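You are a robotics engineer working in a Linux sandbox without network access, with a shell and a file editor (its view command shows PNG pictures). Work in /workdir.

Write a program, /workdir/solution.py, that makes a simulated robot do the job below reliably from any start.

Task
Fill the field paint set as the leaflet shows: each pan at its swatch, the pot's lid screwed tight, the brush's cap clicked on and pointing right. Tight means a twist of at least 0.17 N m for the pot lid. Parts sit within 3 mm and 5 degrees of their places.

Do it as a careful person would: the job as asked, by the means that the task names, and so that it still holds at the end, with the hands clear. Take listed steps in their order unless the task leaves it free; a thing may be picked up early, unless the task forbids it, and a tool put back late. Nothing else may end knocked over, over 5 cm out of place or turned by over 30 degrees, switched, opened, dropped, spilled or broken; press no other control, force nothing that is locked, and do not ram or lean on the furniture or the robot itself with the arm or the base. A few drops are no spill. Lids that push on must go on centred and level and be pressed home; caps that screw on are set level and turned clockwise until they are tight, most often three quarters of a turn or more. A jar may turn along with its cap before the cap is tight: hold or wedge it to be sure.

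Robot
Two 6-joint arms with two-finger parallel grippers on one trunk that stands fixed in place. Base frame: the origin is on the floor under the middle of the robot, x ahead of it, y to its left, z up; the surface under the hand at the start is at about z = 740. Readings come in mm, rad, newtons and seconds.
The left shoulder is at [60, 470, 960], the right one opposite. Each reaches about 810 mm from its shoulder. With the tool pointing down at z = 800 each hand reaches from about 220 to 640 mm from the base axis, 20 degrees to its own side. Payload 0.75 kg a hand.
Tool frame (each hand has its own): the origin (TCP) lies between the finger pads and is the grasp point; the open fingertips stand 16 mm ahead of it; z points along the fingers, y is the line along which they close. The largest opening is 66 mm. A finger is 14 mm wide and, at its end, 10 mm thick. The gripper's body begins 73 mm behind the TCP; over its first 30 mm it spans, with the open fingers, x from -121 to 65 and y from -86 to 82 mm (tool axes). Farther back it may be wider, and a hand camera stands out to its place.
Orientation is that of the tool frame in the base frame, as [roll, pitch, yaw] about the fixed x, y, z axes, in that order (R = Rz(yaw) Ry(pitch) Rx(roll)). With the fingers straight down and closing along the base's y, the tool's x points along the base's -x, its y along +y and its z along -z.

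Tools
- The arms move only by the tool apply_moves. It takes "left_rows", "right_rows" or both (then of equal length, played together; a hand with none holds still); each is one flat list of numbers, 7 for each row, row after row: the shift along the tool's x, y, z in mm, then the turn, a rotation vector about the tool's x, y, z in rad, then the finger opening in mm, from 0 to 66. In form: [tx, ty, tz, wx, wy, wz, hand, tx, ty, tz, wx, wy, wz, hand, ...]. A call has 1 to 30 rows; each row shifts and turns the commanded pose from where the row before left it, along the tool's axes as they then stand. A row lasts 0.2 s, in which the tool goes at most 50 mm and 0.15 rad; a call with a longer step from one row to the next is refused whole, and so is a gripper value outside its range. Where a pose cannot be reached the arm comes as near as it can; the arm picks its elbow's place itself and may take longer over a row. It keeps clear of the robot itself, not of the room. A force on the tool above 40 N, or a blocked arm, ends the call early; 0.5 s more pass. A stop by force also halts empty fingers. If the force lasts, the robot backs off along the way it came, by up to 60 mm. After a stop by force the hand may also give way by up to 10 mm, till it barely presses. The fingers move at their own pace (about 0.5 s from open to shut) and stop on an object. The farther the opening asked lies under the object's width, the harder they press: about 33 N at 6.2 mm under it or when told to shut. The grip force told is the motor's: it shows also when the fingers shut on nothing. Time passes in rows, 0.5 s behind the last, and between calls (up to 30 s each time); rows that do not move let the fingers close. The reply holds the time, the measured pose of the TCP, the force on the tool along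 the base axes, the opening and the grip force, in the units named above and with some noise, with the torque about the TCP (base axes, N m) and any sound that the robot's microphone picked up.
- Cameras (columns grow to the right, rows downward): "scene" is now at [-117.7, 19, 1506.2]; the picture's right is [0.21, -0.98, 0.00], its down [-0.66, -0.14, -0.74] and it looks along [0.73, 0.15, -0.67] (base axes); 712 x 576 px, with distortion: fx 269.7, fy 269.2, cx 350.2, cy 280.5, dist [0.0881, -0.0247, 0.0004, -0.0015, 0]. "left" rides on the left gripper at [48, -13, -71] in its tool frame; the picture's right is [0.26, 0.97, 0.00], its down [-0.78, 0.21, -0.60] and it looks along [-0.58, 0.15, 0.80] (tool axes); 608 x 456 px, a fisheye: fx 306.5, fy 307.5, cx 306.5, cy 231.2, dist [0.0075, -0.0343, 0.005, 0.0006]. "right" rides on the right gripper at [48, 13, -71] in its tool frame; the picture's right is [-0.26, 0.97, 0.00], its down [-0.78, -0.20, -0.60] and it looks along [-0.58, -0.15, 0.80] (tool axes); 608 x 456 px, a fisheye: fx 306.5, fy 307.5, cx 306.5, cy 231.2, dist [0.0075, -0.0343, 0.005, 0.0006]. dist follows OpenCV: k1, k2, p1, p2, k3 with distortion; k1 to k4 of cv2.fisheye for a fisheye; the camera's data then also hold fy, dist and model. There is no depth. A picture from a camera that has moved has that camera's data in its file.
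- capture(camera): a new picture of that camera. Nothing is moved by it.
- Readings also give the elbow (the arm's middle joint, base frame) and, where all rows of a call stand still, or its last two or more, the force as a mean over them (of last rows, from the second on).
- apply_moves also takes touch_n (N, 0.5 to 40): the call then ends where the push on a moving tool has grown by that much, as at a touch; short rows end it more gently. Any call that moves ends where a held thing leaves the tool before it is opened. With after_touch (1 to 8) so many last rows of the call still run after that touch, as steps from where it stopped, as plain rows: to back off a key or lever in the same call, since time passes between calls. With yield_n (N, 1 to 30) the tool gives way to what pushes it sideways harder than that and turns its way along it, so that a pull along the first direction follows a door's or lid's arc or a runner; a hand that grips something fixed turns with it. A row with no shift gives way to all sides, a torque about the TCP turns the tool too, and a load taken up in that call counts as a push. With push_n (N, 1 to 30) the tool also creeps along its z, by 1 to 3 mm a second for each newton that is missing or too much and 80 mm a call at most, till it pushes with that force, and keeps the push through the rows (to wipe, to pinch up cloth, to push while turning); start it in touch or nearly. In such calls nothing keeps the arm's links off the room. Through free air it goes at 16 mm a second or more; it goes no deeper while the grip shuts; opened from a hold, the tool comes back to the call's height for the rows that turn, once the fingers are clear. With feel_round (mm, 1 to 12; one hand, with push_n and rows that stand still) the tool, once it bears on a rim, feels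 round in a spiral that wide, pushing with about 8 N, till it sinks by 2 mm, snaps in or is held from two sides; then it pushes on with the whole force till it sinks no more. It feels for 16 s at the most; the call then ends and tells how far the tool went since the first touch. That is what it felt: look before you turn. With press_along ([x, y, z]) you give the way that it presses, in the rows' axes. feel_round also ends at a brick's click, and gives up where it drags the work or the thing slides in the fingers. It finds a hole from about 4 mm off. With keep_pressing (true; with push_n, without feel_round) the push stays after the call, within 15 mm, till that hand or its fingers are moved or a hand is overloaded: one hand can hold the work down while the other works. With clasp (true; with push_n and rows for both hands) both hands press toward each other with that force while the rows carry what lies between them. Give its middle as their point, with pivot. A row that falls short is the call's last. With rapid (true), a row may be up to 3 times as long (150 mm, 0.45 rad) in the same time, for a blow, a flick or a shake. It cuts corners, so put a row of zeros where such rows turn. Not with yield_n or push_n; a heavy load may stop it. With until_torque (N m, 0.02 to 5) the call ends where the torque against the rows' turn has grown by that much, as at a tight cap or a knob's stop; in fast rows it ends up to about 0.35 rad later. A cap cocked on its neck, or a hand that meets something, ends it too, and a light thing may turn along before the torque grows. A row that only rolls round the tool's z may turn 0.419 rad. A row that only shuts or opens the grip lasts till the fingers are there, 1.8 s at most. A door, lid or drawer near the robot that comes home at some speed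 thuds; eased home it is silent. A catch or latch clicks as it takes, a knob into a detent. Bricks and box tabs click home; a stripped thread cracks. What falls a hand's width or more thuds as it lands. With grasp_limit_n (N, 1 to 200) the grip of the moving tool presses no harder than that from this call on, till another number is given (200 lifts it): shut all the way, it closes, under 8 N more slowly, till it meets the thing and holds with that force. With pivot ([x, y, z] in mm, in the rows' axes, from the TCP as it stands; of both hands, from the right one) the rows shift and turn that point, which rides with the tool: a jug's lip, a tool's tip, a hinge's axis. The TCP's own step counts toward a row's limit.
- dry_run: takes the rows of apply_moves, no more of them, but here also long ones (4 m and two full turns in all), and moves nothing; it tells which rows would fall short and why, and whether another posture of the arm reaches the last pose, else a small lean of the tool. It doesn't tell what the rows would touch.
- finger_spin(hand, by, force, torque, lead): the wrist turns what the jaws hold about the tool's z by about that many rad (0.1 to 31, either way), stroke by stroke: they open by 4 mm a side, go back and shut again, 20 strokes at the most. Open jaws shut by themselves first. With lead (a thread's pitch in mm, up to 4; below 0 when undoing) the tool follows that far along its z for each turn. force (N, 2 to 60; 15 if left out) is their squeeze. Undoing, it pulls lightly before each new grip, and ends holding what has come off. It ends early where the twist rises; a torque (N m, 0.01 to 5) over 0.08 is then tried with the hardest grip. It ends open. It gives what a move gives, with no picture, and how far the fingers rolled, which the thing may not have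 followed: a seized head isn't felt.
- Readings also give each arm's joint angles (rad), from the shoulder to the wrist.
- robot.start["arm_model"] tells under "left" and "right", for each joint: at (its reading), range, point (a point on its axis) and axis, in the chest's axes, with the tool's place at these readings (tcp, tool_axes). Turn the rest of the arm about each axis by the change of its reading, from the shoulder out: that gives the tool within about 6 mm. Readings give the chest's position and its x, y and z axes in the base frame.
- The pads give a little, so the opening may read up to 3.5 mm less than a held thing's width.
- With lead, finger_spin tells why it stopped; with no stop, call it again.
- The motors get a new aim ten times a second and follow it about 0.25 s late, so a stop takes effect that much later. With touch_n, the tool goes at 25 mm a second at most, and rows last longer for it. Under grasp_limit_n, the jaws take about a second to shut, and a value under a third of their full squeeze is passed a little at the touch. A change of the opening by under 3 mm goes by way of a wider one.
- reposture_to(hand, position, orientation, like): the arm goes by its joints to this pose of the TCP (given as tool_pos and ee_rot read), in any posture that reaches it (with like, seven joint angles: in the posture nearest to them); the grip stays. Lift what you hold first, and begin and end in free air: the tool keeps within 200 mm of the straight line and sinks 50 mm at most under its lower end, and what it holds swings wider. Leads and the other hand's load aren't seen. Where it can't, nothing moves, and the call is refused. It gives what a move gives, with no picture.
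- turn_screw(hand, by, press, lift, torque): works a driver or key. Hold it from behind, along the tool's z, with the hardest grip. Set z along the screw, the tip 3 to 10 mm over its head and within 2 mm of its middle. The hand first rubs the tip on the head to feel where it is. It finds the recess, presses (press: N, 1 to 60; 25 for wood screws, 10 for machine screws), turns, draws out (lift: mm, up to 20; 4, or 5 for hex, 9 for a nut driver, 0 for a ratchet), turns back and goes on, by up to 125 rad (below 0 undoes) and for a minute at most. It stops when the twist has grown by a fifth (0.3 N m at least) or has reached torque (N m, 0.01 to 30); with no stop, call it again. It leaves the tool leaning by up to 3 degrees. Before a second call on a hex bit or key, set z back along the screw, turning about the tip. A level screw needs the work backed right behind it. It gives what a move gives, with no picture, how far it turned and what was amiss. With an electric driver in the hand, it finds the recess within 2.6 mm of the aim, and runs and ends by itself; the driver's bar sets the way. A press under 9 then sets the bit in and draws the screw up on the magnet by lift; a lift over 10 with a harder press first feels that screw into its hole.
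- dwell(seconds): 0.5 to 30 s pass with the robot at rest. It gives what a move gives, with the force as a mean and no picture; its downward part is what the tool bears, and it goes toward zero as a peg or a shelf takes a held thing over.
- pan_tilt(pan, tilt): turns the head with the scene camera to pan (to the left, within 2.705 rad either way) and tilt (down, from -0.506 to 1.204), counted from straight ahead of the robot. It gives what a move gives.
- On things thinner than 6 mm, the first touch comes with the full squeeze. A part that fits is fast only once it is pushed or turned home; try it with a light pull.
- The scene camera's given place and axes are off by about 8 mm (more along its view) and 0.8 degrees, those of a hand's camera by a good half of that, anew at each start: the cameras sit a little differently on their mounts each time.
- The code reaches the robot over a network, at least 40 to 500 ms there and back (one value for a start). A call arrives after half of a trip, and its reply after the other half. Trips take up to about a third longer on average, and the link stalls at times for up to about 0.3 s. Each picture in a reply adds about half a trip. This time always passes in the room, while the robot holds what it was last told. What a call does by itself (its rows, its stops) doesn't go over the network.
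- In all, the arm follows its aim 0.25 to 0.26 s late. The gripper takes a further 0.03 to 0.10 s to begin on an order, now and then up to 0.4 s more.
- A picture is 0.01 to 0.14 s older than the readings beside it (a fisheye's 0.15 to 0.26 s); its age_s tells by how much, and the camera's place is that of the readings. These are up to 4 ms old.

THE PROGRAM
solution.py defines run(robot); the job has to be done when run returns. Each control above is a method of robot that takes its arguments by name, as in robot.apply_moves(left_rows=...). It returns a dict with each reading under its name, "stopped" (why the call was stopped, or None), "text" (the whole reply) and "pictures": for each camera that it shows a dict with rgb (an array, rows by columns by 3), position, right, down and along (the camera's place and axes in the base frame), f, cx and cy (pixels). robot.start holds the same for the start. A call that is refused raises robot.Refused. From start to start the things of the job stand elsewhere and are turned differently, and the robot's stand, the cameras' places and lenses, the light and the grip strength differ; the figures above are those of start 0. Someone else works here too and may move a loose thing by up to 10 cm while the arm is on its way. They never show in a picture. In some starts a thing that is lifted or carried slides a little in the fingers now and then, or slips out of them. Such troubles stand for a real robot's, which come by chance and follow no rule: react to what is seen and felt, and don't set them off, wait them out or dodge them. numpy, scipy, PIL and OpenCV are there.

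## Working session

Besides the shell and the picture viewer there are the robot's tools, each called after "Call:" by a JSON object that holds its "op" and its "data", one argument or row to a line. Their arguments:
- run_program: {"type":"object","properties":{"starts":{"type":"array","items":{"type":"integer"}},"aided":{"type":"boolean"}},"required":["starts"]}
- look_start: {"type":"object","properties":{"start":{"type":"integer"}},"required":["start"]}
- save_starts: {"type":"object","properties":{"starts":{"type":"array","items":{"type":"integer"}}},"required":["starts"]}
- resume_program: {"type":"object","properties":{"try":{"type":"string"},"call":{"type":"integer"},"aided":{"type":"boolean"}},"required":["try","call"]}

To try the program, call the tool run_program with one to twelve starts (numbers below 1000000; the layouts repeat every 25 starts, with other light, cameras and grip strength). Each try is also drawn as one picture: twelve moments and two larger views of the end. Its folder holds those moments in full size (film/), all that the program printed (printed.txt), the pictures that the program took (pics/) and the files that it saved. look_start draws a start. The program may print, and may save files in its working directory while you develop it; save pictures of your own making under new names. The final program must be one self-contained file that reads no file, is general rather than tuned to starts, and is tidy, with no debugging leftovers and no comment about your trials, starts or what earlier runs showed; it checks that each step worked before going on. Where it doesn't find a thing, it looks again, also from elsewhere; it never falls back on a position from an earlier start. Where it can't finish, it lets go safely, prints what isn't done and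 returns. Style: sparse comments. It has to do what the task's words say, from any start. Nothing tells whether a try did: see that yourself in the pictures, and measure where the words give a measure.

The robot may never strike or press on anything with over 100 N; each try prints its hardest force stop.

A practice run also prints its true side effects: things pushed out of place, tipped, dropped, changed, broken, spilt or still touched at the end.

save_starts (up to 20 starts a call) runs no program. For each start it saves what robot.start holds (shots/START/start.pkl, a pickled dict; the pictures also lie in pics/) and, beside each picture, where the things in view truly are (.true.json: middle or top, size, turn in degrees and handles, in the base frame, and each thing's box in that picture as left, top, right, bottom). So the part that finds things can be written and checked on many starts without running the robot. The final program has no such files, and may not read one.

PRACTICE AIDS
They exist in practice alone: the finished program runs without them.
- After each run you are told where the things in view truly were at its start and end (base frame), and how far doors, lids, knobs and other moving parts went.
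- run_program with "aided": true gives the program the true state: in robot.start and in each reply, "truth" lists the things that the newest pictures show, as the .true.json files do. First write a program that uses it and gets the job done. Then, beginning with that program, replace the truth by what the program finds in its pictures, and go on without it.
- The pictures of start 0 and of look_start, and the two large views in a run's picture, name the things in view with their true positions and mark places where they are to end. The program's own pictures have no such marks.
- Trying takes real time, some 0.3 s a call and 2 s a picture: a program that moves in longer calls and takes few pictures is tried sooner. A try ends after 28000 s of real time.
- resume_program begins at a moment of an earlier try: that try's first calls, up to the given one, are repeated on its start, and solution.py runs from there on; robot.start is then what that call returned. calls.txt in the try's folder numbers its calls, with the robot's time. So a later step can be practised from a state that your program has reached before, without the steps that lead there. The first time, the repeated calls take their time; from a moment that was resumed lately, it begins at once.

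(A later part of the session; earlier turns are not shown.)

```bash
cd /workdir/dev; sed -n 331,620p src/e_things.py; cat src/f_scene.py
```

```text
    leans, skews = np.array([-37, -30, -23, -10, 0, 10, 22, 31, 38, 45]) * DEG, SKEWS
    two_faced, roll = True, frame(rotation=turn((0, 75 * DEG, 0)))

    def __init__(self, size):
        self.size, self.bite = size, max(3, size[2] / 2 - 6)
        if size[2] == size.min():
            self.period, self.two_faced = np.pi, False
        super().__init__()

    def ways(self, scene):
        """Free places on the mat, in the base's frame, with the pan rolled far enough to settle on its next face."""
        spots = scene.spare_places(self)
        spots = spots[np.argsort(norm(spots - scene.base[:3, 3], axis=1))[:20:4]]
        height = MAT_Z - carry(self.roll, self.solid)[:, 2].min()
        return [inv(scene.base) @ flat(*spot[:2], height, yaw) @ self.roll
                for spot, yaw in product(spots, np.arange(8) * np.pi / 4)]

    def arrival(self, way):
        return way

    def shows_front(self, view, end):
        face = colours_at(view, self.pose, x=[end * self.size[0] / 2], y=(-5, 0, 5), z=(-4, 0, 4))
        say('paint', float(np.median(face[1])))  #dev
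        return np.median(face[1]) > 0.42

    def looks_right(self, view, pose):
        _, saturation, value = colours_at(view, pose, x=(-3, 0, 3), y=(-6, 0, 6), z=[self.size[2] / 2])
        return saturation.max() < 0.3 and value.min() > 0.6 * view.brightness


class Eraser(Block):
    name, size = 'eraser', np.array([24.0, 35.8, 14.0])
    clarity, skews, rise = 0.63, SKEWS, 4.0
    tilts = [(0.42, 0), (-0.42, 0), (0, 0.42), (0, -0.42)]

    def looks_right(self, view, pose):
        _, saturation, value = colours_at(view, pose, x=(-6, 0, 6), y=(-11, -4, 4, 11), z=[7])
        colours = [np.log(sample(view.image, view.project(carry(pose, ring(0, 0, 7, radius)[:, :3]))) + 8)
                   for radius in (7, 30)]
        blueness = [np.median(colour[:, 2] - colour[:, 1]) for colour in colours]
        return np.median(saturation) < 0.28 and value.std() < 0.07 * value.mean() and blueness[0] > blueness[1] + 0.035


class Plate(Thing):
    name, size = 'mixing plate', np.array([85.0, 48.0, 14.0])
    tilts = [(0.15, 0), (-0.15, 0), (0, 0.15), (0, -0.15)]
    headings, skews, rise, least_held = (0, np.pi), SKEWS[1:3], 4.0, 0.45
    marks = np.vstack([rectangle(0, 0, 7, 79.1, 42.3, BRIGHTER, trim=5)]
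                      + [line((x + 1.4 * side, -21 * side, 3.9), (x + 1.4 * side, 21 * side, 3.9), DARKER, trim=3)
                         for x in (-14, 14) for side in (1, -1)])
    shell = (corners((76.5, 39.5, 0))[::2, None] + drum((5.7, 3), (-5.7, 2.1))[::3]).reshape(-1, 3)
    feature = staticmethod(ridges)

    def edges(self, eye):
        return np.vstack([self.marks, outline(self.shell, eye, 1.3, step=3)])

    def grips(self):
        """Where its sides are blocked, the fingers go into the outer wells and take it by the two ribs."""
        ribs = [flat(0, 0, -3.5, heading * DEG) @ self.grip(lean)
                for heading, lean in product((90, -90), self.leans[:-2])]
        return np.vstack([super().grips(), ribs])

    def widths(self, grips):
        return np.where(np.abs(grips[..., 0, 1]) > 0.7, 30.8, self.size[1])

    def awkwardness(self, grips):
        return super().awkwardness(grips) + 8 * (self.widths(grips) < 40)

    @staticmethod
    def pattern(x, y):
        whole = (abs(x) < 44) & (abs(y) < 25.5)
        return contrast(whole & ((abs(x) > 38) | (abs(y) > 19.5) | (abs(abs(x) - 14) < 3)), whole)


class Pot(Thing):
    name, size, period = 'pot', np.array([42.0, 42.0, 40.0]), 0
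    least, bite, rise, give, headings = 0.66, 18.0, 4.5, 6.5, np.arange(16) * np.pi / 8
    mouth = ring(0, 0, 20, 16.45, BRIGHTER)
    solid = drum((-20, 21), (8, 21), (20, 18.4))
    shell = drum((-18.6, 19.6), (7.6, 19.6), (18.6, 16.95))
    feature = staticmethod(ridges)

    def edges(self, eye):
        return np.vstack([self.mouth, outline(self.shell, eye, 1.4, step=2.5)])

    @staticmethod
    def pattern(x, y):
        return contrast(abs(np.hypot(x, y) - 17.5) < 2.5, np.hypot(x, y) < 24)


class Lid(Thing):
    name, size, period, faint, least = 'lid', np.array([44.5, 44.5, 12.0]), 0, 5.0, 0.8
    bite, clarity, headings, fastening = 4.0, 0.62, Pot.headings, 'screwed on'
    floors = Thing.floors + (BASE_Z + 29,)
    seat, leeway = flat(*HOLLOWS['pot'][:2], 31), (1, 1, 1, 0.02, 0.02, 0.04)
    solid = drum((-6, 22.25), (3.5, 22.25), (6, 19.75))

    def ways(self, scene):
        return WAYS[:1]

    def arrival(self, way):
        return raised(self.seat, 5)

    def outcomes(self):
        return [frame(UP * height) for height in (0, 2.5, 5)]

    def fits_in(self, off):
        return -2 < off[2, 3] < 7.5 and norm(off[:2, 3]) < 3 and tilt_of(off) < 5 * DEG

    def meets(self, scene):
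        return [self, scene.pot]

    def awkwardness(self, grips):
        return (slant(grips) / 0.04) ** 2

    def edges(self, eye):
        return outline(self.solid, eye, 0, (1, 0, -0.6))

    @staticmethod
    def feature(plan):
        return -plan.max(-1) - 1.5 * np.ptp(plan, axis=-1)

    @staticmethod
    def pattern(x, y):
        return contrast(np.hypot(x, y) < 21, np.hypot(x, y) < 31)

    def looks_right(self, view, pose):
        _, saturation, value = colours_at(view, pose, x=(-9, 0, 9), y=(-9, 0, 9), z=[6])
        return np.median(saturation) < 0.25 and value.max() < 0.6 * view.brightness and value.std() < 0.05


class ShutPot(Thing):
    """The pot with the lid run down on it; it is held by the lid."""
    name, size, period, faint, clarity = 'pot', Pot.size, 0, Lid.faint, Lid.clarity
    bite, rise, headings, leans, fastening = 34.0, Pot.rise, Pot.headings, [0], 'screwed tight'
    lid, top = Lid(), frame((0, 0, 16))
    solid = np.vstack([Pot.solid, carry(top, Lid.solid)])
    feature, pattern = staticmethod(Lid.feature), staticmethod(Lid.pattern)

    def grip(self, lean):
        return self.top @ self.lid.grip(lean)

    def widths(self, grips):
        return self.lid.widths(grips)

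    def edges(self, eye):
        lid = self.lid.edges(eye - self.top[:3, 3]) + np.r_[self.top[:3, 3], np.zeros(6)]
        body = outline(np.vstack([Pot.shell, 0.94 * self.solid]), eye, 1.4)
        return lid if self.held is None else np.vstack([lid, body[body[:, 2] < 5]])

    def looks_right(self, view, pose):
        return self.lid.looks_right(view, pose @ self.top)


class Rod(Thing):
    period, flat_top = 2 * np.pi, False
    floors = (MAT_Z + 8, MAT_Z, TABLE_Z, BASE_Z - DEPTH, BASE_Z)
    let_go, leeway = 4.0, (2, 0.4, 0.25, 0.02, 0.02, 0.02)
    turns = np.array([frame(rotation=turn((roll * DEG, 0, 0))) for roll in (0, -8, 8, -16, 16)])

    def grips(self):
        return np.array([frame((x, 0, 6.5 * abs(np.sin(lean)) - 3), pointing(heading, lean))
                         for x, heading, lean in product(self.holds, (0, np.pi), self.leans)])

    def ways(self, scene):
        return WAYS[:1]

    @staticmethod
    def tube_edges(solid, eye, change):
        """The ends count thrice, as they tell how far off it is."""
        edges = outline(solid, eye, 0, change, step=1.8)
        return np.repeat(edges, 1 + 2 * (np.abs(edges[:, 3]) < 0.7), 0)


class Brush(Rod):
    """Its pose is that of the handle's middle, with x toward the bristles."""
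    name, size, likeness, clarity = 'brush', np.array([70.0, 12.0, 12.0]), 2 * np.pi, 0.6
    seat, holds, tint = flat(GROOVE_END + 35, GROOVE_Y, 6 - DEPTH), (0, 7, 13), (0.5, 0, -0.5)
    handle = drum((-35, 4.1), (-33.3, 5.7), (34.4, 5.7), (35, 5.1), axis=0)
    head = drum((36, 4), (48, 4), (62, 2.75), (68, 2.75), (81, 0.8), axis=0)
    solid = np.vstack([handle, head])

    def arrival(self, way):
        return shifted(self.seat, (4, 0, 7))

    def outcomes(self):
        return [frame((x, 0, 0)) for x in np.arange(-5, 11, 2.5)]

    def fits_in(self, off):
        return -3.5 < off[0, 3] < 9 and abs(off[1, 3]) < 2.2 and off[2, 3] < 1.5 and tilt_of(off) < 5 * DEG

    def edges(self, eye):
        handle, head = self.tube_edges(self.handle, eye, self.tint), outline(self.head, eye)
        behind_head = (handle[:, 0] > 34) & (eye[0] > 45)
        return np.vstack([handle[~behind_head], head[(head[:, 0] > 42) & (head[:, 0] < 70)]])

    @staticmethod
    def head_contrast(view, pose):
        """How far the strip where the head should be stands out from both its sides; middling if it is hidden."""
        pixels = view.project(carry(pose, grid_of(x=range(40, 68, 3), y=(-8, -2, 0, 2, 8))[:, :3]))
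        shades = np.log(sample(view.image, pixels) + 8).reshape(5, -1, 3)
        free = sample(view.free, pixels, cv2.INTER_NEAREST).reshape(5, -1).all(0)
        steps = np.minimum(*(norm(shades[1:4] - side, axis=2) for side in shades[::4])).max(0)
        return np.median(steps[free]) if free.sum() > 2 else 0.33

    def settle(self, view, guess, base, likely):
        fit = super().settle(view, guess, base, likely)
        back = fit.pose @ flat(0, 0, 0, np.pi)
        if self.head_contrast(view, back) > self.head_contrast(view, fit.pose):
            return super().settle(view, back, base, likely)
        return fit

    @staticmethod
    def feature(plan):
        return np.clip(plan[..., 2] - plan[..., 0], 0.15, 0.5)

    @staticmethod
    def pattern(x, y):
        return contrast((abs(x) < 35) & (abs(y) < 5.5), (abs(x) < 41) & (abs(y) < 12))

    def looks_right(self, view, pose):
        hue, saturation, _ = colours_at(view, pose, x=range(-30, 31, 5), y=(-3, 0, 3))
        return ((abs(hue - 220) < 35) & (saturation > 0.15)).reshape(3, -1).any(0).mean() > 0.8


class Cap(Rod):
    """Its x runs from the mouth to the shut end."""
    name, size = 'cap', np.array([54.0, 12.0, 12.0])
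    seat, holds, fastening = shifted(Brush.seat, (62, 0, 0)), (0, 20), 'clicked on'
    mouth, slide = np.array([-27.0, 0, 0]), (56, 56, 50, 42, 34, 26)
    tint, clarity, two_faced = (-0.35, 0, 0.65), 0.45, True
    solid = drum((-27.05, 5.62), (25, 5.62), (26.4, 4.9), (27.05, 3.4), axis=0)

    def dipped(self, gap):
        """Its pose in the base, gap short of its place, with the mouth in the groove and the shut end raised."""
        return self.seat @ frame(self.mouth + (gap, 0, -0.5), turn((0, -5 * DEG, 0))) @ frame(-self.mouth)

    def stations(self, way):
        return [self.dipped(self.slide[0]), self.dipped(self.slide[-1]), self.waiting(way)]

    def waiting(self, way):
        return shifted(self.seat, (-40, 0, 45))

    def outcomes(self):
        return [frame((x, 0, 0)) for x in range(0, 37, 3)]

    def fits_in(self, off):
        return -3 < off[0, 3] < 38 and norm(off[1:3, 3]) < 3 and tilt_of(off) < 6 * DEG

    def meets(self, scene):
        return [self, scene.brush]

    def shows_front(self, view, end):
        """Whether the end at +1 or -1 along x is dark and uneven, as the mouth is."""
        face = colours_at(view, self.pose, x=[27 * end], y=np.linspace(-3, 3, 9), z=np.linspace(-2.5, 2.5, 9))[2]
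        tube = colours_at(view, self.pose, x=range(-20, 21, 5), y=(-4, -2, 0, 2, 4), z=[4])[2]
        dark, bright = np.percentile(face, (10, 90))
        say('mouth', float(dark ** 2 / bright / np.median(tube)))  #dev
        return dark ** 2 < 0.37 * bright * np.median(tube)

    def edges(self, eye):
        return self.tube_edges(self.solid, eye, self.tint)

    @staticmethod
    def feature(plan):
        return np.clip(plan[..., 1] - plan[..., 2], 0.5, 1.0)

    @staticmethod
    def pattern(x, y):
        return contrast((abs(x) < 26) & (abs(y) < 5.5), (abs(x) < 33) & (abs(y) < 12))

    def looks_right(self, view, pose):
        hue, saturation, _ = colours_at(view, pose, x=range(-21, 22, 3), y=(-3, 0, 3))
        return ((abs(hue - 45) < 15) & (saturation > 0.45)).reshape(3, -1).any(0).mean() > 0.8


class CappedBrush(Brush):
    """The brush with its cap clicked on."""
    top = frame((62, 0, 0))
    solid = np.vstack([Brush.handle, carry(top, Cap.solid)])

    def arrival(self, way):
        return shifted(self.seat, (2, 0, 7))

    def edges(self, eye):
        edges = self.tube_edges(self.solid, eye, Brush.tint)
        edges[edges[:, 0] > 35, 6:] = Cap.tint
        return edges


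# ---------------------------------------------------------------- what stands where, and what is in reach

PLAY = 9.0
HOVER = 40.0
HOPELESS = 90.0
# The robot's own stand, and how far the arms' controller keeps the hands from it.
STAND, STAND_MARGIN = (frame((0, 0, 402)), np.array([320, 600, 804]), False), 26.0
FINGER_POINTS = np.array([(x, side * y, -back) for back, side in product((0, 4, 9, 15, 22, 30, 40, 52, 66), (1, -1))
                          for x in (-max(7, 2.3 + 0.35 * back), 0, 7 + 0.22 * back)
                          for y in (0, max(10, 2 + 0.42 * back))])
FINGER_SIDES = np.array([(0, side / 2, 0) for _, side, _ in product(range(9), (1, -1), range(6))])
BODY_POINTS = np.vstack([grid_of(x=(-27, 25), y=np.linspace(-86, 86, 7), z=(-86, -120)),
                         grid_of(x=(45, 68), y=(-26, 0, 26), z=(-85, -105)),
                         grid_of(x=(-123, -92, -62), y=(-28, 28), z=(-109, -155))])[:, :3]


def hand_points(hands, openings):
    """Points all over the hand, for each of its poses and openings."""
    jaws = FINGER_POINTS + FINGER_SIDES * np.broadcast_to(openings, len(hands))[:, None, None]
    points = np.concatenate([jaws, np.broadcast_to(BODY_POINTS, (len(hands), *BODY_POINTS.shape))], 1)
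    return points @ hands[:, :3, :3].transpose(0, 2, 1) + hands[:, None, :3, 3]


def gaps(points, box):
    """How far points lie outside a box or an upright cylinder."""
    pose, size, is_round = box
    local = np.abs(carry(inv(pose), points))
    out = local - size / 2
    if is_round:
        out = np.stack([norm(local[..., :2], axis=-1) - size[0] / 2, out[..., 2]], -1)
    return norm(np.maximum(out, 0), axis=-1) + np.minimum(out.max(-1), 0)


class Scene:
    """What is known of the table, and the choice of grips and places that follows from it."""

    def __init__(self, arms):
        self.arms = arms
        self.pans = [Pan(colour) for colour in HUES]
        self.eraser, self.plate = Eraser(), Plate()
        self.pot, self.lid, self.brush, self.cap = Pot(), Lid(), Brush(), Cap()
        self.things = self.pans + [self.eraser, self.plate, self.pot, self.lid, self.brush, self.cap]
        self.base = self.mat = None
        self.fixtures, self.shunned = [], []

    def standing(self, *ignored):
        return [thing for thing in self.things
                if thing.pose is not None and thing.held is None and thing not in ignored]

    def boxes(self, *ignored):
        base = [] if self.base is None else [(raised(self.base, -9), BASE_SIZE, False)]
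        return base + self.fixtures + [thing.box for thing in self.standing(*ignored)]

    def look_alikes(self, thing):
        """The eraser and the plate's wells may be taken for another plain box."""
        return [other for other in self.standing(thing) if other in (self.eraser, self.plate)]

    def join(self, part, whole):
        """From here on a part and its lid or cap are one thing, which stands in its place."""
        whole.pose, whole.last_seen, whole.placed = self.base @ whole.seat, part.last_seen, True
        at = self.things.index(part)
        self.things[at:at + 2] = [whole]
        return whole

    def move_base(self, pose):
        for thing in self.standing():
            if thing.placed:
                thing.pose = pose @ inv(self.base) @ thing.pose
        self.base = pose

    def note_furniture(self):
        """The mat lies at least under what stands level on it, the rests under the rods, the leaflet behind all."""
        level = [thing for thing in self.standing(self.plate, self.eraser)
                 if thing.box[0][2, 3] - thing.size[2] / 2 > MAT_Z - 4]
        points = np.vstack([carry(self.base, corners(BASE_SIZE))] + [carry(thing.pose, thing.solid) for thing in level])
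        self.mat = cv2.convexHull(points[:, :2].astype(np.float32))
        foot = max([points[:, 0].max()]
                   + [carry(thing.pose, thing.solid)[:, 0].max() - 15 for thing in self.standing()]) + 35
        leaflet = frame((foot, self.base[1, 3], TABLE_Z), turn((0, 12 * DEG, 0))) @ frame((50, 0, 160))
        self.fixtures.append((leaflet, np.array([100, 560, 320]), False))
        for rod, places in ((self.brush, (-26, 26)), (self.cap, (-21, 21))):
            if rod.pose is not None:
                self.fixtures += [(rod.pose @ frame((x, 0, -7)), np.array([6, 23, 14]), False) for x in places]

    def clearances(self, points, ignored=(), floor=MAT_Z):
        """For each set of points, its distance from each obstacle."""
        return np.stack([points[..., 2].min(-1) - floor, gaps(points, STAND).min(-1) - STAND_MARGIN]
                        + [gaps(points, box).min(-1) for box in self.boxes(*ignored)], -1)

    def effort(self, arm, hands, openings, ignored=(), floor=MAT_Z, margin=16):
        """A cost for each of these poses: it grows near the arm's limits, near things, and where a step has failed."""
        cost = np.full(len(hands), np.inf)
        above = frame(UP * HOVER) @ hands
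        stretch = np.maximum(arm.chain.stretch(hands), arm.chain.stretch(above))
        near = np.flatnonzero(stretch < arm.chain.reach - margin)
        if len(near):
            q = arm.postures(hands[near])
            q[np.isnan(arm.postures(above[near]))] = np.nan
            points = hand_points(hands[near], np.broadcast_to(openings, len(hands))[near])
            clear = self.clearances(points, ignored, floor)
            cost[near] = ((np.maximum(0, stretch[near] - arm.chain.reach + 45) / 15) ** 2 + (q[:, 5] / 2.2) ** 4
                          + (np.maximum(0, 0.7 - q[:, 4]) / 0.2) ** 2 + (slant(hands[near]) / 0.4) ** 2
                          + (10 * np.exp(-clear / 1.8) + 30 * np.maximum(0, -clear)).sum(-1))
        for pose in self.shunned:
            near = norm(hands[:, :2, 3] - pose[:2, 3], axis=1) < 30
            cost += 4 * near * (norm(rotvec(inv(pose) @ hands), axis=1) < 0.4)
        return np.nan_to_num(cost, nan=np.inf, posinf=np.inf)

    def grips(self, thing):
        """A thing's grips; on the base they are level, and so shallow that the fingertips stay above it."""
        grips = thing.grips()
        if not on_base(self.base, thing.pose):
            return grips
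        hands = flat(*thing.pose[:3, 3], yaw_of(thing.pose)) @ grips
        hands[:, 2, 3] += np.clip(-gaps(hand_points(hands, thing.spans(grips) + PLAY), self.boxes()[0]).min(-1), 0, 3)
        return inv(thing.pose) @ hands

    def taking(self, arm, thing, pose, grips):
        floor = min(MAT_Z, carry(pose, thing.solid)[:, 2].min()) - 2
        effort = self.effort(arm, pose @ grips, thing.spans(grips) + PLAY, [thing], floor)
        return effort + (thing.skew(grips) / 0.12) ** 2

    def seating(self, arm, thing, grips, from_here=False):
        """For each grip, the least cost of putting the thing in its place, and that place's turn and way."""
        choices = list(product(thing.turns, thing.ways(self)))
        stations = np.array([[self.base @ pose @ spin @ grips for pose in thing.stations(way)]
                             for spin, way in choices])
        openings = np.tile(thing.widths(grips) + thing.let_go, len(choices))
        costs = np.max([self.effort(arm, np.vstack(hands), openings, thing.meets(self), margin=9 if from_here else 20)
                        for hands in stations.swapaxes(0, 1)], 0)
        if from_here:
            costs += 2 * arm.detour(np.vstack([self.base @ thing.waiting(way) @ spin @ grips for spin, way in choices]))
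        else:
            costs += 6 * thing.misses[arm.side]
        costs = costs.reshape(len(choices), -1) + thing.awkwardness(grips)
        return costs.min(0), [choices[i] for i in costs.argmin(0)]

    def spare_places(self, thing):
        """Free spots on the mat."""
        low, high = self.mat.min((0, 1)), self.mat.max((0, 1))
        spots = grid_of(x=np.arange(low[0], high[0], 24), y=np.arange(low[1], high[1], 24),
                        z=[MAT_Z + thing.size[2] / 2])[:, :3]
        radius = norm(thing.solid[:, :2], axis=1).max()
        inside = np.array([cv2.pointPolygonTest(self.mat, spot[:2], True) for spot in spots]) > min(radius, 20) - 5
        free = self.clearances(spots[:, None], [thing], 0).min(-1) > min(radius, 48) + 7
        return spots[inside & free]

    def stopover(self, thing, first, grips, costs, second):
        """The best place for one arm to set a thing down and another to take it from: cost, first grip and place."""
        others = thing.grips()
        seat = self.seating(second, thing, others)[0]
        others, seat = others[np.argsort(seat)[:14]], np.sort(seat)[:14]
        spots = self.spare_places(thing)
        far = sum(np.maximum(0, norm((spots - arm.chain.shoulder)[:, :2], axis=1) - 500) ** 2
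                  for arm in (first, second))
        best = np.inf, None, None
        for spot in spots[np.argsort(far + norm(spots - self.base[:3, 3], axis=1))[:5]]:
            for yaw in np.arange(0, thing.period or 0.1, np.pi / 8):
                rest = flat(*spot, yaw)
                if self.clearances(carry(rest, thing.hull)[None], [thing], 0).min() < 6:
                    continue
                onward = (self.taking(second, thing, rest, others) + seat).min()
                if onward + costs.min() < best[0]:
                    turned = np.vstack(thing.turns[:, None] @ grips)
                    there = self.taking(first, thing, rest, turned).reshape(-1, len(grips))
                    cost = there.min(0) + costs
                    if cost.min() + onward < best[0]:
                        i = cost.argmin()
                        best = cost[i] + onward, grips[i], rest @ thing.turns[there[:, i].argmin()]
        return best

    def plan(self, thing):
        """The cost, arm and grip of taking a thing, and where to set it down first if one move will not do."""
        grips = self.grips(thing)
        take = {arm: self.taking(arm, thing, thing.pose, grips) + arm.detour(raised(thing.pose, HOVER) @ grips)
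                for arm in self.arms}
        seat = {arm: self.seating(arm, thing, grips)[0] for arm in self.arms}
        best = min(((costs.min(), arm, grips[costs.argmin()], None)
                    for arm in self.arms for costs in [take[arm] + seat[arm]]),
                   key=lambda option: option[0])
        for first, second in product(self.arms, repeat=2):
            bother = 7 + 2 * (first is not second)
            if take[first].min() + seat[second].min() + bother < min(best[0], HOPELESS):
                few = np.argsort(take[first])[:14]
                cost, grip, rest = self.stopover(thing, first, grips[few], take[first][few], second)
                if cost + bother < best[0]:
                    best = cost + bother, first, grip, rest
        return best
```

```bash
cd /workdir/dev; sed -n 1,380p src/g_job.py
```

```text
# ---------------------------------------------------------------- the job

SPOTS = grid_of(x=range(240, 661, 30), y=range(-420, 481, 30), z=[MAT_Z + 10])[:, :3]
MIDDLE = np.array([400.0, 0, MAT_Z])
# Swing, lean and roll in degrees, and distance, of the views from which an arm is calibrated.
SURVEY = [(0, 0, 0, 260), (50, 10, 10, 210), (-50, 15, -10, 210), (0, 25, 0, 170), (20, -5, -15, 190)]
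INSET = 2.2
SQUEEZE = 14.0
TIGHT = 0.215
SIDE_GRIP = frame((14, 0, -6), pointing(0, np.pi / 2))
STANDOFF = frame((0, 0, -100))


class Job:
    def __init__(self, robot):
        self.arms = [Arm(robot, side) for side in ('left', 'right')]
        self.scene = Scene(self.arms)
        self.sightings, self.searches, self.goal = [], -1, None

    # moving

    def move(self, arm, *poses, **options):
        self.goal = poses[-1]
        arm.go(*poses, **options)
        if arm.stopped:
            raise Trouble(f'the {arm.side} arm was stopped: {arm.stopped}')
        if arm.load and not arm.holding:
            raise Trouble(f'the {arm.load.name} slipped from the hand')

    def way_to(self, arm, goal):
        """Up, across at the least height at which hand and load are clear, and down."""
        start, best = arm.pose, (-np.inf, [])
        for height in max(start[2, 3], goal[2, 3]) + np.arange(0, 121, 15):
            up, over = (raised(pose, height - pose[2, 3]) for pose in (start, goal))
            q = arm.postures(up)[0] if height > start[2, 3] + 1 else arm.q + arm.offset
            if np.isnan(q).any() or not arm.reaches(over):
                continue
            hands = arm.chain.pose(arm.path(q, over, 12))
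            points = [hand_points(hands, max(arm.width, arm.opening))]
            if arm.load:
                points.append(np.array([carry(hand @ arm.load.held, arm.load.hull) for hand in hands]))
            clear = min(12, self.scene.clearances(np.hstack(points).reshape(-1, 3)).min())
            if clear > best[0] + 1:
                best = clear, [pose for pose, end in ((up, start), (over, goal)) if pose[2, 3] > end[2, 3] + 4]
            if clear == 12:
                break
        return best[1] + [goal]

    def travel(self, arm, goal, alone=True):
        if alone:
            self.park(self.other(arm))
        self.move(arm, *self.way_to(arm, goal), pace=24 if arm.load else 36, rest=2)

    def other(self, arm):
        return self.arms[arm is self.arms[0]]

    def park(self, arm):
        if not alike(arm.pose, arm.home, 40, 0.3):
            self.move(arm, *self.way_to(arm, arm.home), rest=0)

    def aim(self, arm, pose, sideways, upward=3.0):
        """Comes down to a pose, and again if it is missed by more than is allowed."""
        for attempt in range(5):
            self.move(arm, *[raised(pose, 6)] * (attempt > 0), pose, pace=8)
            miss = (arm.pose[:3, 3] - pose[:3, 3]) / (1 + 0.1 * attempt)
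            say('    aim', arm.pose[:3, 3] - pose[:3, 3], rotvec(arm.pose @ inv(pose)) / DEG)  #dev
            if norm(miss[:2]) < sideways and abs(miss[2]) < upward:
                break

    # looking

    def look(self, arm):
        view = arm.look()
        if arm.load:
            self.see_load(view)
        return view

    def lookouts(self, arms, near, earlier=()):
        """Views of the table, outward from a point, till all of it has been shown."""
        self.searches += 1
        swing, spots, last = (0, 40 * DEG, -40 * DEG)[self.searches % 3], SPOTS, None
        for view in earlier:
            spots = spots[~view.shows(spots)]
        while len(spots):
            gain = (norm(spots[:, None] - spots, axis=2) < 100).sum(1)
            worth = np.array([np.log(gain) - norm(spots - near, axis=1) / 150 + 0.7 * (arm is last)
                              - np.maximum(0, -spots[:, 1] * arm.outward / 40) for arm in arms])
            which, best = np.unravel_index(worth.argmax(), worth.shape)
            if gain.max() < 5:
                return
            last, spot = arms[which], spots[best]
            spots = spots[norm(spots - spot, axis=1) > 45]
            pose = last.viewpoint(spot, 230, swing)
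            if pose is not None:
                self.travel(last, pose)
                view = self.look(last)
                spots = spots[~view.shows(spots)] if len(spots) else spots
                yield view

    def calibrate(self, arm, album):
        """Learns how the arm and its camera truly stand from several views of the base, which go into the album."""
        views = []
        for swing, lean, roll, distance in SURVEY:
            point = self.scene.base[:3, 3] + (0, 20 * arm.outward, 0)
            pose = arm.viewpoint(point, distance, swing * arm.outward * DEG, lean * DEG, roll * arm.outward * DEG)
            if pose is not None:
                self.travel(arm, pose)
                views.append(arm.look())
        if len(views) < 3 or not arm.find_fingers(views):
            return False
        album += views
        fits = [(view, find_base(view, self.scene.base)) for view in (arm.view(v.picture, v.q, v.width) for v in views)]
        fresh = [(arm, view.q, inv(view.pose) @ fit.pose) for view, fit in fits if fit]
        self.sightings += fresh
        if len(fresh) < 3:
            return False
        calibrate(self.arms, self.sightings)
        say('calib', len(fresh), arm.offset / DEG)  #dev
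        self.scene.base = arm.chain.pose(fresh[-1][1] + arm.offset) @ arm.mount @ fresh[-1][2]
        return True

    def set_up(self):
        scene, views = self.scene, []
        for arm in self.arms:
            for _ in range(3):
                if scene.base is None:
                    self.seek_base([arm])
                if self.calibrate(arm, views):
                    break
                scene.base = None
            else:
                raise Trouble(f'the {arm.side} arm could not be calibrated')
        views = [view.arm.view(view.picture, view.q, view.width) for view in views]
        for view in chain(views, self.lookouts(self.arms, MIDDLE, views)):
            self.notice(view, [thing for thing in scene.things if thing.seen_from > 220])
            say('missing', [t.name for t in scene.things if t.pose is None])  #dev
            if all(thing.pose is not None for thing in scene.things):
                break
        scene.note_furniture()

    def see_base(self, view):
        scene = self.scene
        guess = None if scene.base is None else flat(*scene.base[:2, 3], BASE_Z, yaw_of(scene.base))
        fit = find_base(view, guess, [thing for thing in scene.standing() if thing.placed])
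        if fit:
            say('    base', fit.pose[:3, 3], yaw_of(fit.pose) / DEG, tilt_of(fit.pose) / DEG, float(fit.share), fit.support)  #dev
            scene.move_base(fit.pose)
        return fit is not None

    def seek_base(self, arms):
        near = MIDDLE if self.scene.base is None else self.scene.base[:3, 3]
        if not any(self.see_base(view) for view in self.lookouts(arms, near)):
            raise Trouble('the base was not found')

    def notice(self, view, things):
        """Looks for loose things; a nearer sighting, or a plain one elsewhere, replaces the last."""
        scene = self.scene
        for thing in sorted(things, key=lambda thing: isinstance(thing, Block)):
            clear = view.blind_to(scene.look_alikes(thing), 0) if isinstance(thing, Block) else view
            fit = None if thing.placed else thing.find(clear, scene.base)
            if fit:
                elsewhere = thing.pose is not None and apart(fit.pose, thing.pose) > 25
                nearer = norm(view.eye - fit.pose[:3, 3]) < thing.seen_from
                if fit.share > min(0.9, thing.share) if elsewhere else nearer:
                    thing.update(fit, view)
        if {scene.eraser, scene.plate} <= set(scene.standing()) and gaps(scene.eraser.pose[:3, 3], scene.plate.box) < 4:
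            scene.eraser.lose()

    def spot(self, view, thing):
        """Finds a thing where it was, or else anywhere in the picture."""
        fit = thing.settle(view, thing.pose, self.scene.base, thing.pose[2, 3] - thing.size[2] / 2)
        say('    spot', thing.name, fit.pose[:3, 3], yaw_of(fit.pose) / DEG, tilt_of(fit.pose) / DEG, float(fit.share), float(fit.seen))  #dev
        stayed = fit.share > 0.85 and fit.seen > 0.7 and alike(fit.pose, thing.pose, 8, np.pi)
        if thing.accepts(view, fit) or stayed and not thing.is_another(view, fit.pose):
            thing.update(fit, view)
        else:
            thing.lose()
            self.notice(view, [thing])

    def seek(self, thing, *guises):
        """Looks outward from where a thing was last seen. Gives the clearest guise that it shows in, or itself."""
        say('  seek', thing.name, len(guises))  #dev
        for view in self.lookouts(self.arms, MIDDLE if thing.last_seen is None else thing.last_seen):
            self.see_base(view)
            self.notice(view, [thing, *guises])
            seen = [guise for guise in guises if guise.pose is not None and guise.share > 0.72]
            if seen:
                say('  found', [(one.size[2], one.pose[:3, 3], float(one.share)) for one in seen])  #dev
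                thing.lose()
                return max(seen, key=lambda guise: guise.share)
            if thing.pose is not None:
                return thing
        raise Trouble(f'the {thing.name} was not found')

    def see_load(self, view, *guesses):
        """Finds how the hand holds its load, and blanks the load out of the view."""
        thing = view.arm.load
        fit = max((thing.fit_in_hand(view, held) for held in guesses or [thing.held]), key=lambda fit: fit.quality)
        step = inv(view.hand) @ fit.pose @ inv(thing.held)  #dev
        say('    held', step[:3, 3], rotvec(step) / DEG, float(fit.share), float(fit.seen), view.call)  #dev
        note('held', name=thing.name, pose=fit.pose, prior=view.hand @ thing.held)  #dev
        if fit.share < thing.least_held:
            raise Trouble(f'the {thing.name} was not made out in the hand')
        thing.held = inv(view.hand) @ fit.pose
        view.free = view.without([carry(fit.pose, thing.solid)], 4)

    def sits(self, view, thing):
        """Whether the picture shows the thing in its place."""
        seat = self.scene.base @ thing.seat
        fits = [thing.fit(view, seat @ outcome, thing.leeway, (5, 4, 3, 2, 2)) for outcome in thing.outcomes()]
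        fit = max(fits, key=lambda fit: fit.quality + 0.04 * thing.fits_in(inv(seat) @ fit.pose))
        off = inv(seat) @ fit.pose
        say('  sits', thing.name, off[:3, 3], rotvec(off) / DEG, float(fit.share), float(fit.seen), view.call)  #dev
        note('sits', name=thing.name, pose=fit.pose, prior=seat)  #dev
        thing.pose, thing.last_seen = fit.pose, fit.pose[:3, 3]
        clear = fit.share > thing.clarity and fit.seen > 0.4
        thing.placed = clear and thing.fits_in(off) and not thing.is_another(view, fit.pose)
        return thing.placed

    # handling

    def hover_over(self, thing):
        """Brings a hand over a thing, till a look from there changes nothing in the plan."""
        scene, looked = self.scene, None
        for _ in range(6):
            if thing.pose is None:
                self.seek(thing)
            if thing.two_faced and not thing.front_seen:
                self.find_front(thing)
            cost, arm, grip, rest = scene.plan(thing)
            if cost > HOPELESS:
                thing.lose()
                raise Trouble(f'no way was found to bring the {thing.name} to its place')
            say('  plan', thing.name, arm.side, cost, 'lean', slant(grip) / DEG, 'skew', thing.skew(grip), rest if rest is None else rest[:2, 3])  #dev
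            hover = raised(thing.pose @ grip, HOVER)
            if arm is looked and alike(arm.pose, hover, 14, 0.17):
                return arm, grip, rest
            arm.opening = OPEN
            self.travel(arm, hover)
            view = arm.look()
            if on_base(scene.base, thing.pose):
                self.see_base(view)
            self.spot(view, thing)
            self.notice(view, [other for other in scene.pans if other is not thing])
            looked = None if thing.pose is None else arm
        raise Trouble(f'the {thing.name} was not seen at rest')

    def take(self, arm, thing, grip):
        goal, width = thing.pose @ grip, thing.widths(grip)
        arm.opening = min(OPEN, thing.spans(grip) + PLAY)
        self.move(arm, raised(goal, thing.size[2] - thing.bite + 8), pace=14, rest=0)
        self.move(arm, goal, pace=6, touching=True)
        if arm.pose[2, 3] < goal[2, 3] + 5 and (apart(arm.pose, goal) > 2 or abs(arm.pose[2, 3] - goal[2, 3]) > 1.3):
            self.move(arm, raised(goal, 6), pace=8, rest=0)
            self.aim(arm, goal, 2, 1.3)
        say('    at grip', (inv(goal) @ arm.pose)[:3, 3], arm.pose[2, 3] - goal[2, 3], arm.force)  #dev
        if arm.pose[2, 3] > goal[2, 3] + 3:
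            raise Trouble(f'the fingers did not get down beside the {thing.name}')
        arm.grip(width - SQUEEZE)
        say('    width', arm.width, float(width))  #dev
        if not width - thing.give < arm.width < thing.spans(grip) + 2:
            raise Trouble(f'the fingers did not close on the {thing.name}')
        found = inv(arm.pose) @ thing.pose
        arm.load, thing.held, thing.placed = thing, thing.squared(found), False
        if thing is self.scene.cap and in_groove(self.scene.base, thing.pose):
            self.move(arm, shifted(arm.pose, self.scene.base[:3, :3] @ (32, 0, 1)), pace=4, touching=True)
        self.move(arm, raised(arm.pose, 25), pace=12, rest=2)
        self.see_load(arm.look(), thing.held, *[found] * int(thing.skew(grip) > 0.1))

    def release(self, arm):
        """Opens the fingers a little, lifts them clear and opens them wide."""
        thing, arm.load = arm.load, None
        opening = thing.widths(inv(thing.held)) + thing.let_go
        thing.pose, thing.held = arm.pose @ thing.held, None
        arm.grip(max(opening, arm.width + thing.let_go))
        self.move(arm, raised(arm.pose, thing.size[2] - thing.bite + 8), pace=10, rest=0)
        arm.opening = OPEN
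        self.move(arm, raised(arm.pose, 20), rest=2)

    def set_down(self, arm, rest=None):
        thing = arm.load
        grip = inv(thing.held)
        if rest is None or self.scene.taking(arm, thing, rest, grip[None])[0] > 30:
            rest = min((self.scene.stopover(thing, arm, grip[None], np.zeros(1), second)
                        for second in self.arms), key=lambda o: o[0])[2]
        if rest is None:
            rest = thing.pose
        say('  set down', thing.name, rest[:3, 3], yaw_of(rest) / DEG)  #dev
        self.travel(arm, raised(rest @ grip, HOVER))
        self.move(arm, raised(rest @ grip, 3), pace=10)
        self.move(arm, raised(rest @ grip, -0.5), pace=3, touching=True)
        self.release(arm)
        thing.pose, thing.last_seen = rest, rest[:3, 3]
        self.spot(arm.look(), thing)

    def line_up(self, arm):
        """Brings the load over its place, till a look from there changes nothing. Gives its way in, or None."""
        scene, thing, looked = self.scene, arm.load, False
        for _ in range(5):
            costs, choices = scene.seating(arm, thing, inv(thing.held)[None], from_here=True)
            if costs[0] > HOPELESS / 2:
                break
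            thing.turned, way = choices[0]
            hover = self.hand_for(thing, thing.waiting(way))
            if looked and alike(arm.pose, hover, 10, 0.15):
                return way
            self.travel(arm, hover)
            looked = self.see_base(self.look(arm))
            if not looked:
                self.seek_base([arm])
        return None

    def hand_for(self, thing, pose):
        """The hand's pose that gives its load this pose in the base."""
        return self.scene.base @ pose @ thing.turned @ inv(thing.held)

    def load_pose(self, arm):
        return inv(self.scene.base) @ arm.pose @ arm.load.held @ inv(arm.load.turned)

    def headroom(self, hand, opening):
        """How far the hand's lowest point is above the base's top."""
        return carry(inv(self.scene.base), hand_points(hand[None], opening)[0])[:, 2].min()

    def insert(self, arm, way):
        """Dips a corner of the load into its hollow, slides that against the walls and lets go."""
        thing = arm.load
        self.aim(arm, self.hand_for(thing, thing.tipped(way, INSET, -2)), 1.5)
        home, inward = carry(thing.tipped(way, 0, DEPTH), thing.corner(way)), np.r_[way, -1]

        def goal(pose, beyond):
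            hand = self.hand_for(thing, pose)
            hand = raised(hand, max(0, 1 - self.headroom(hand, arm.width)))
            return shifted(hand, self.scene.base[:3, :3] @ (beyond * inward))

        def dip(pose, beyond, pace):
            """Presses on beyond a pose. Gives what the corner then lacks toward the two walls and the floor."""
            self.move(arm, goal(pose, beyond), pace=pace, touching=True)
            say('    dip', (home - carry(self.load_pose(arm), thing.corner(way))) * inward, arm.force, self.headroom(arm.pose, arm.width))  #dev
            return (home - carry(self.load_pose(arm), thing.corner(way))) * inward

        for press in (0, 2):
            if dip(thing.tipped(way, INSET, 3.5), UP * press, 3)[2] < 2.6:
                break
        slid = thing.tipped(way, 0, 4.3)
        # A shoulder that turns back against its friction would lift the corner out.
        for deeper in (0, 1.5, 3):
            beyond = np.array([1.2, 1.2, press / 2 + deeper])
            if not arm.raises_shoulder(goal(slid, beyond)):
                break
        say('    deeper', deeper)  #dev
        for _ in range(3):
            lack = dip(slid, beyond, 1.5)
            more = np.clip(lack + (0.4, 0.4, -np.clip(lack[:2].max(), 1.2, 2.2)), 0, (2, 2, 1.5))
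            if more.max() < 0.3:
                break
            beyond += more
        if (lack < (1.7, 1.7, 2.8)).all():
            self.release(arm)
        else:
            self.move(arm, raised(arm.pose, 15), pace=10)

    def lay(self, arm, way):
        """Lets the brush roll into its groove from just above it."""
        thing = arm.load
        hand = self.hand_for(thing, thing.arrival(way))
        lowest = self.headroom(hand, arm.width)
        self.aim(arm, raised(hand, 3 - lowest), 1.2)
        self.move(arm, raised(hand, 0.5 - lowest), pace=2, touching=True)
        say('    lay', self.load_pose(arm)[:3, 3], rotvec(self.load_pose(arm)) / DEG)  #dev
        self.release(arm)

    def cover(self, arm, way):
        """Sets the lid level on the pot's neck; where it bears on the rim it is drawn to the middle."""
        lid = arm.load
        on_neck = lid.arrival(way)
        self.aim(arm, self.hand_for(lid, raised(on_neck, 7)), 1.0, 2.0)
        shift = np.array([0, 0, 0.5])
        for _ in range(4):
```

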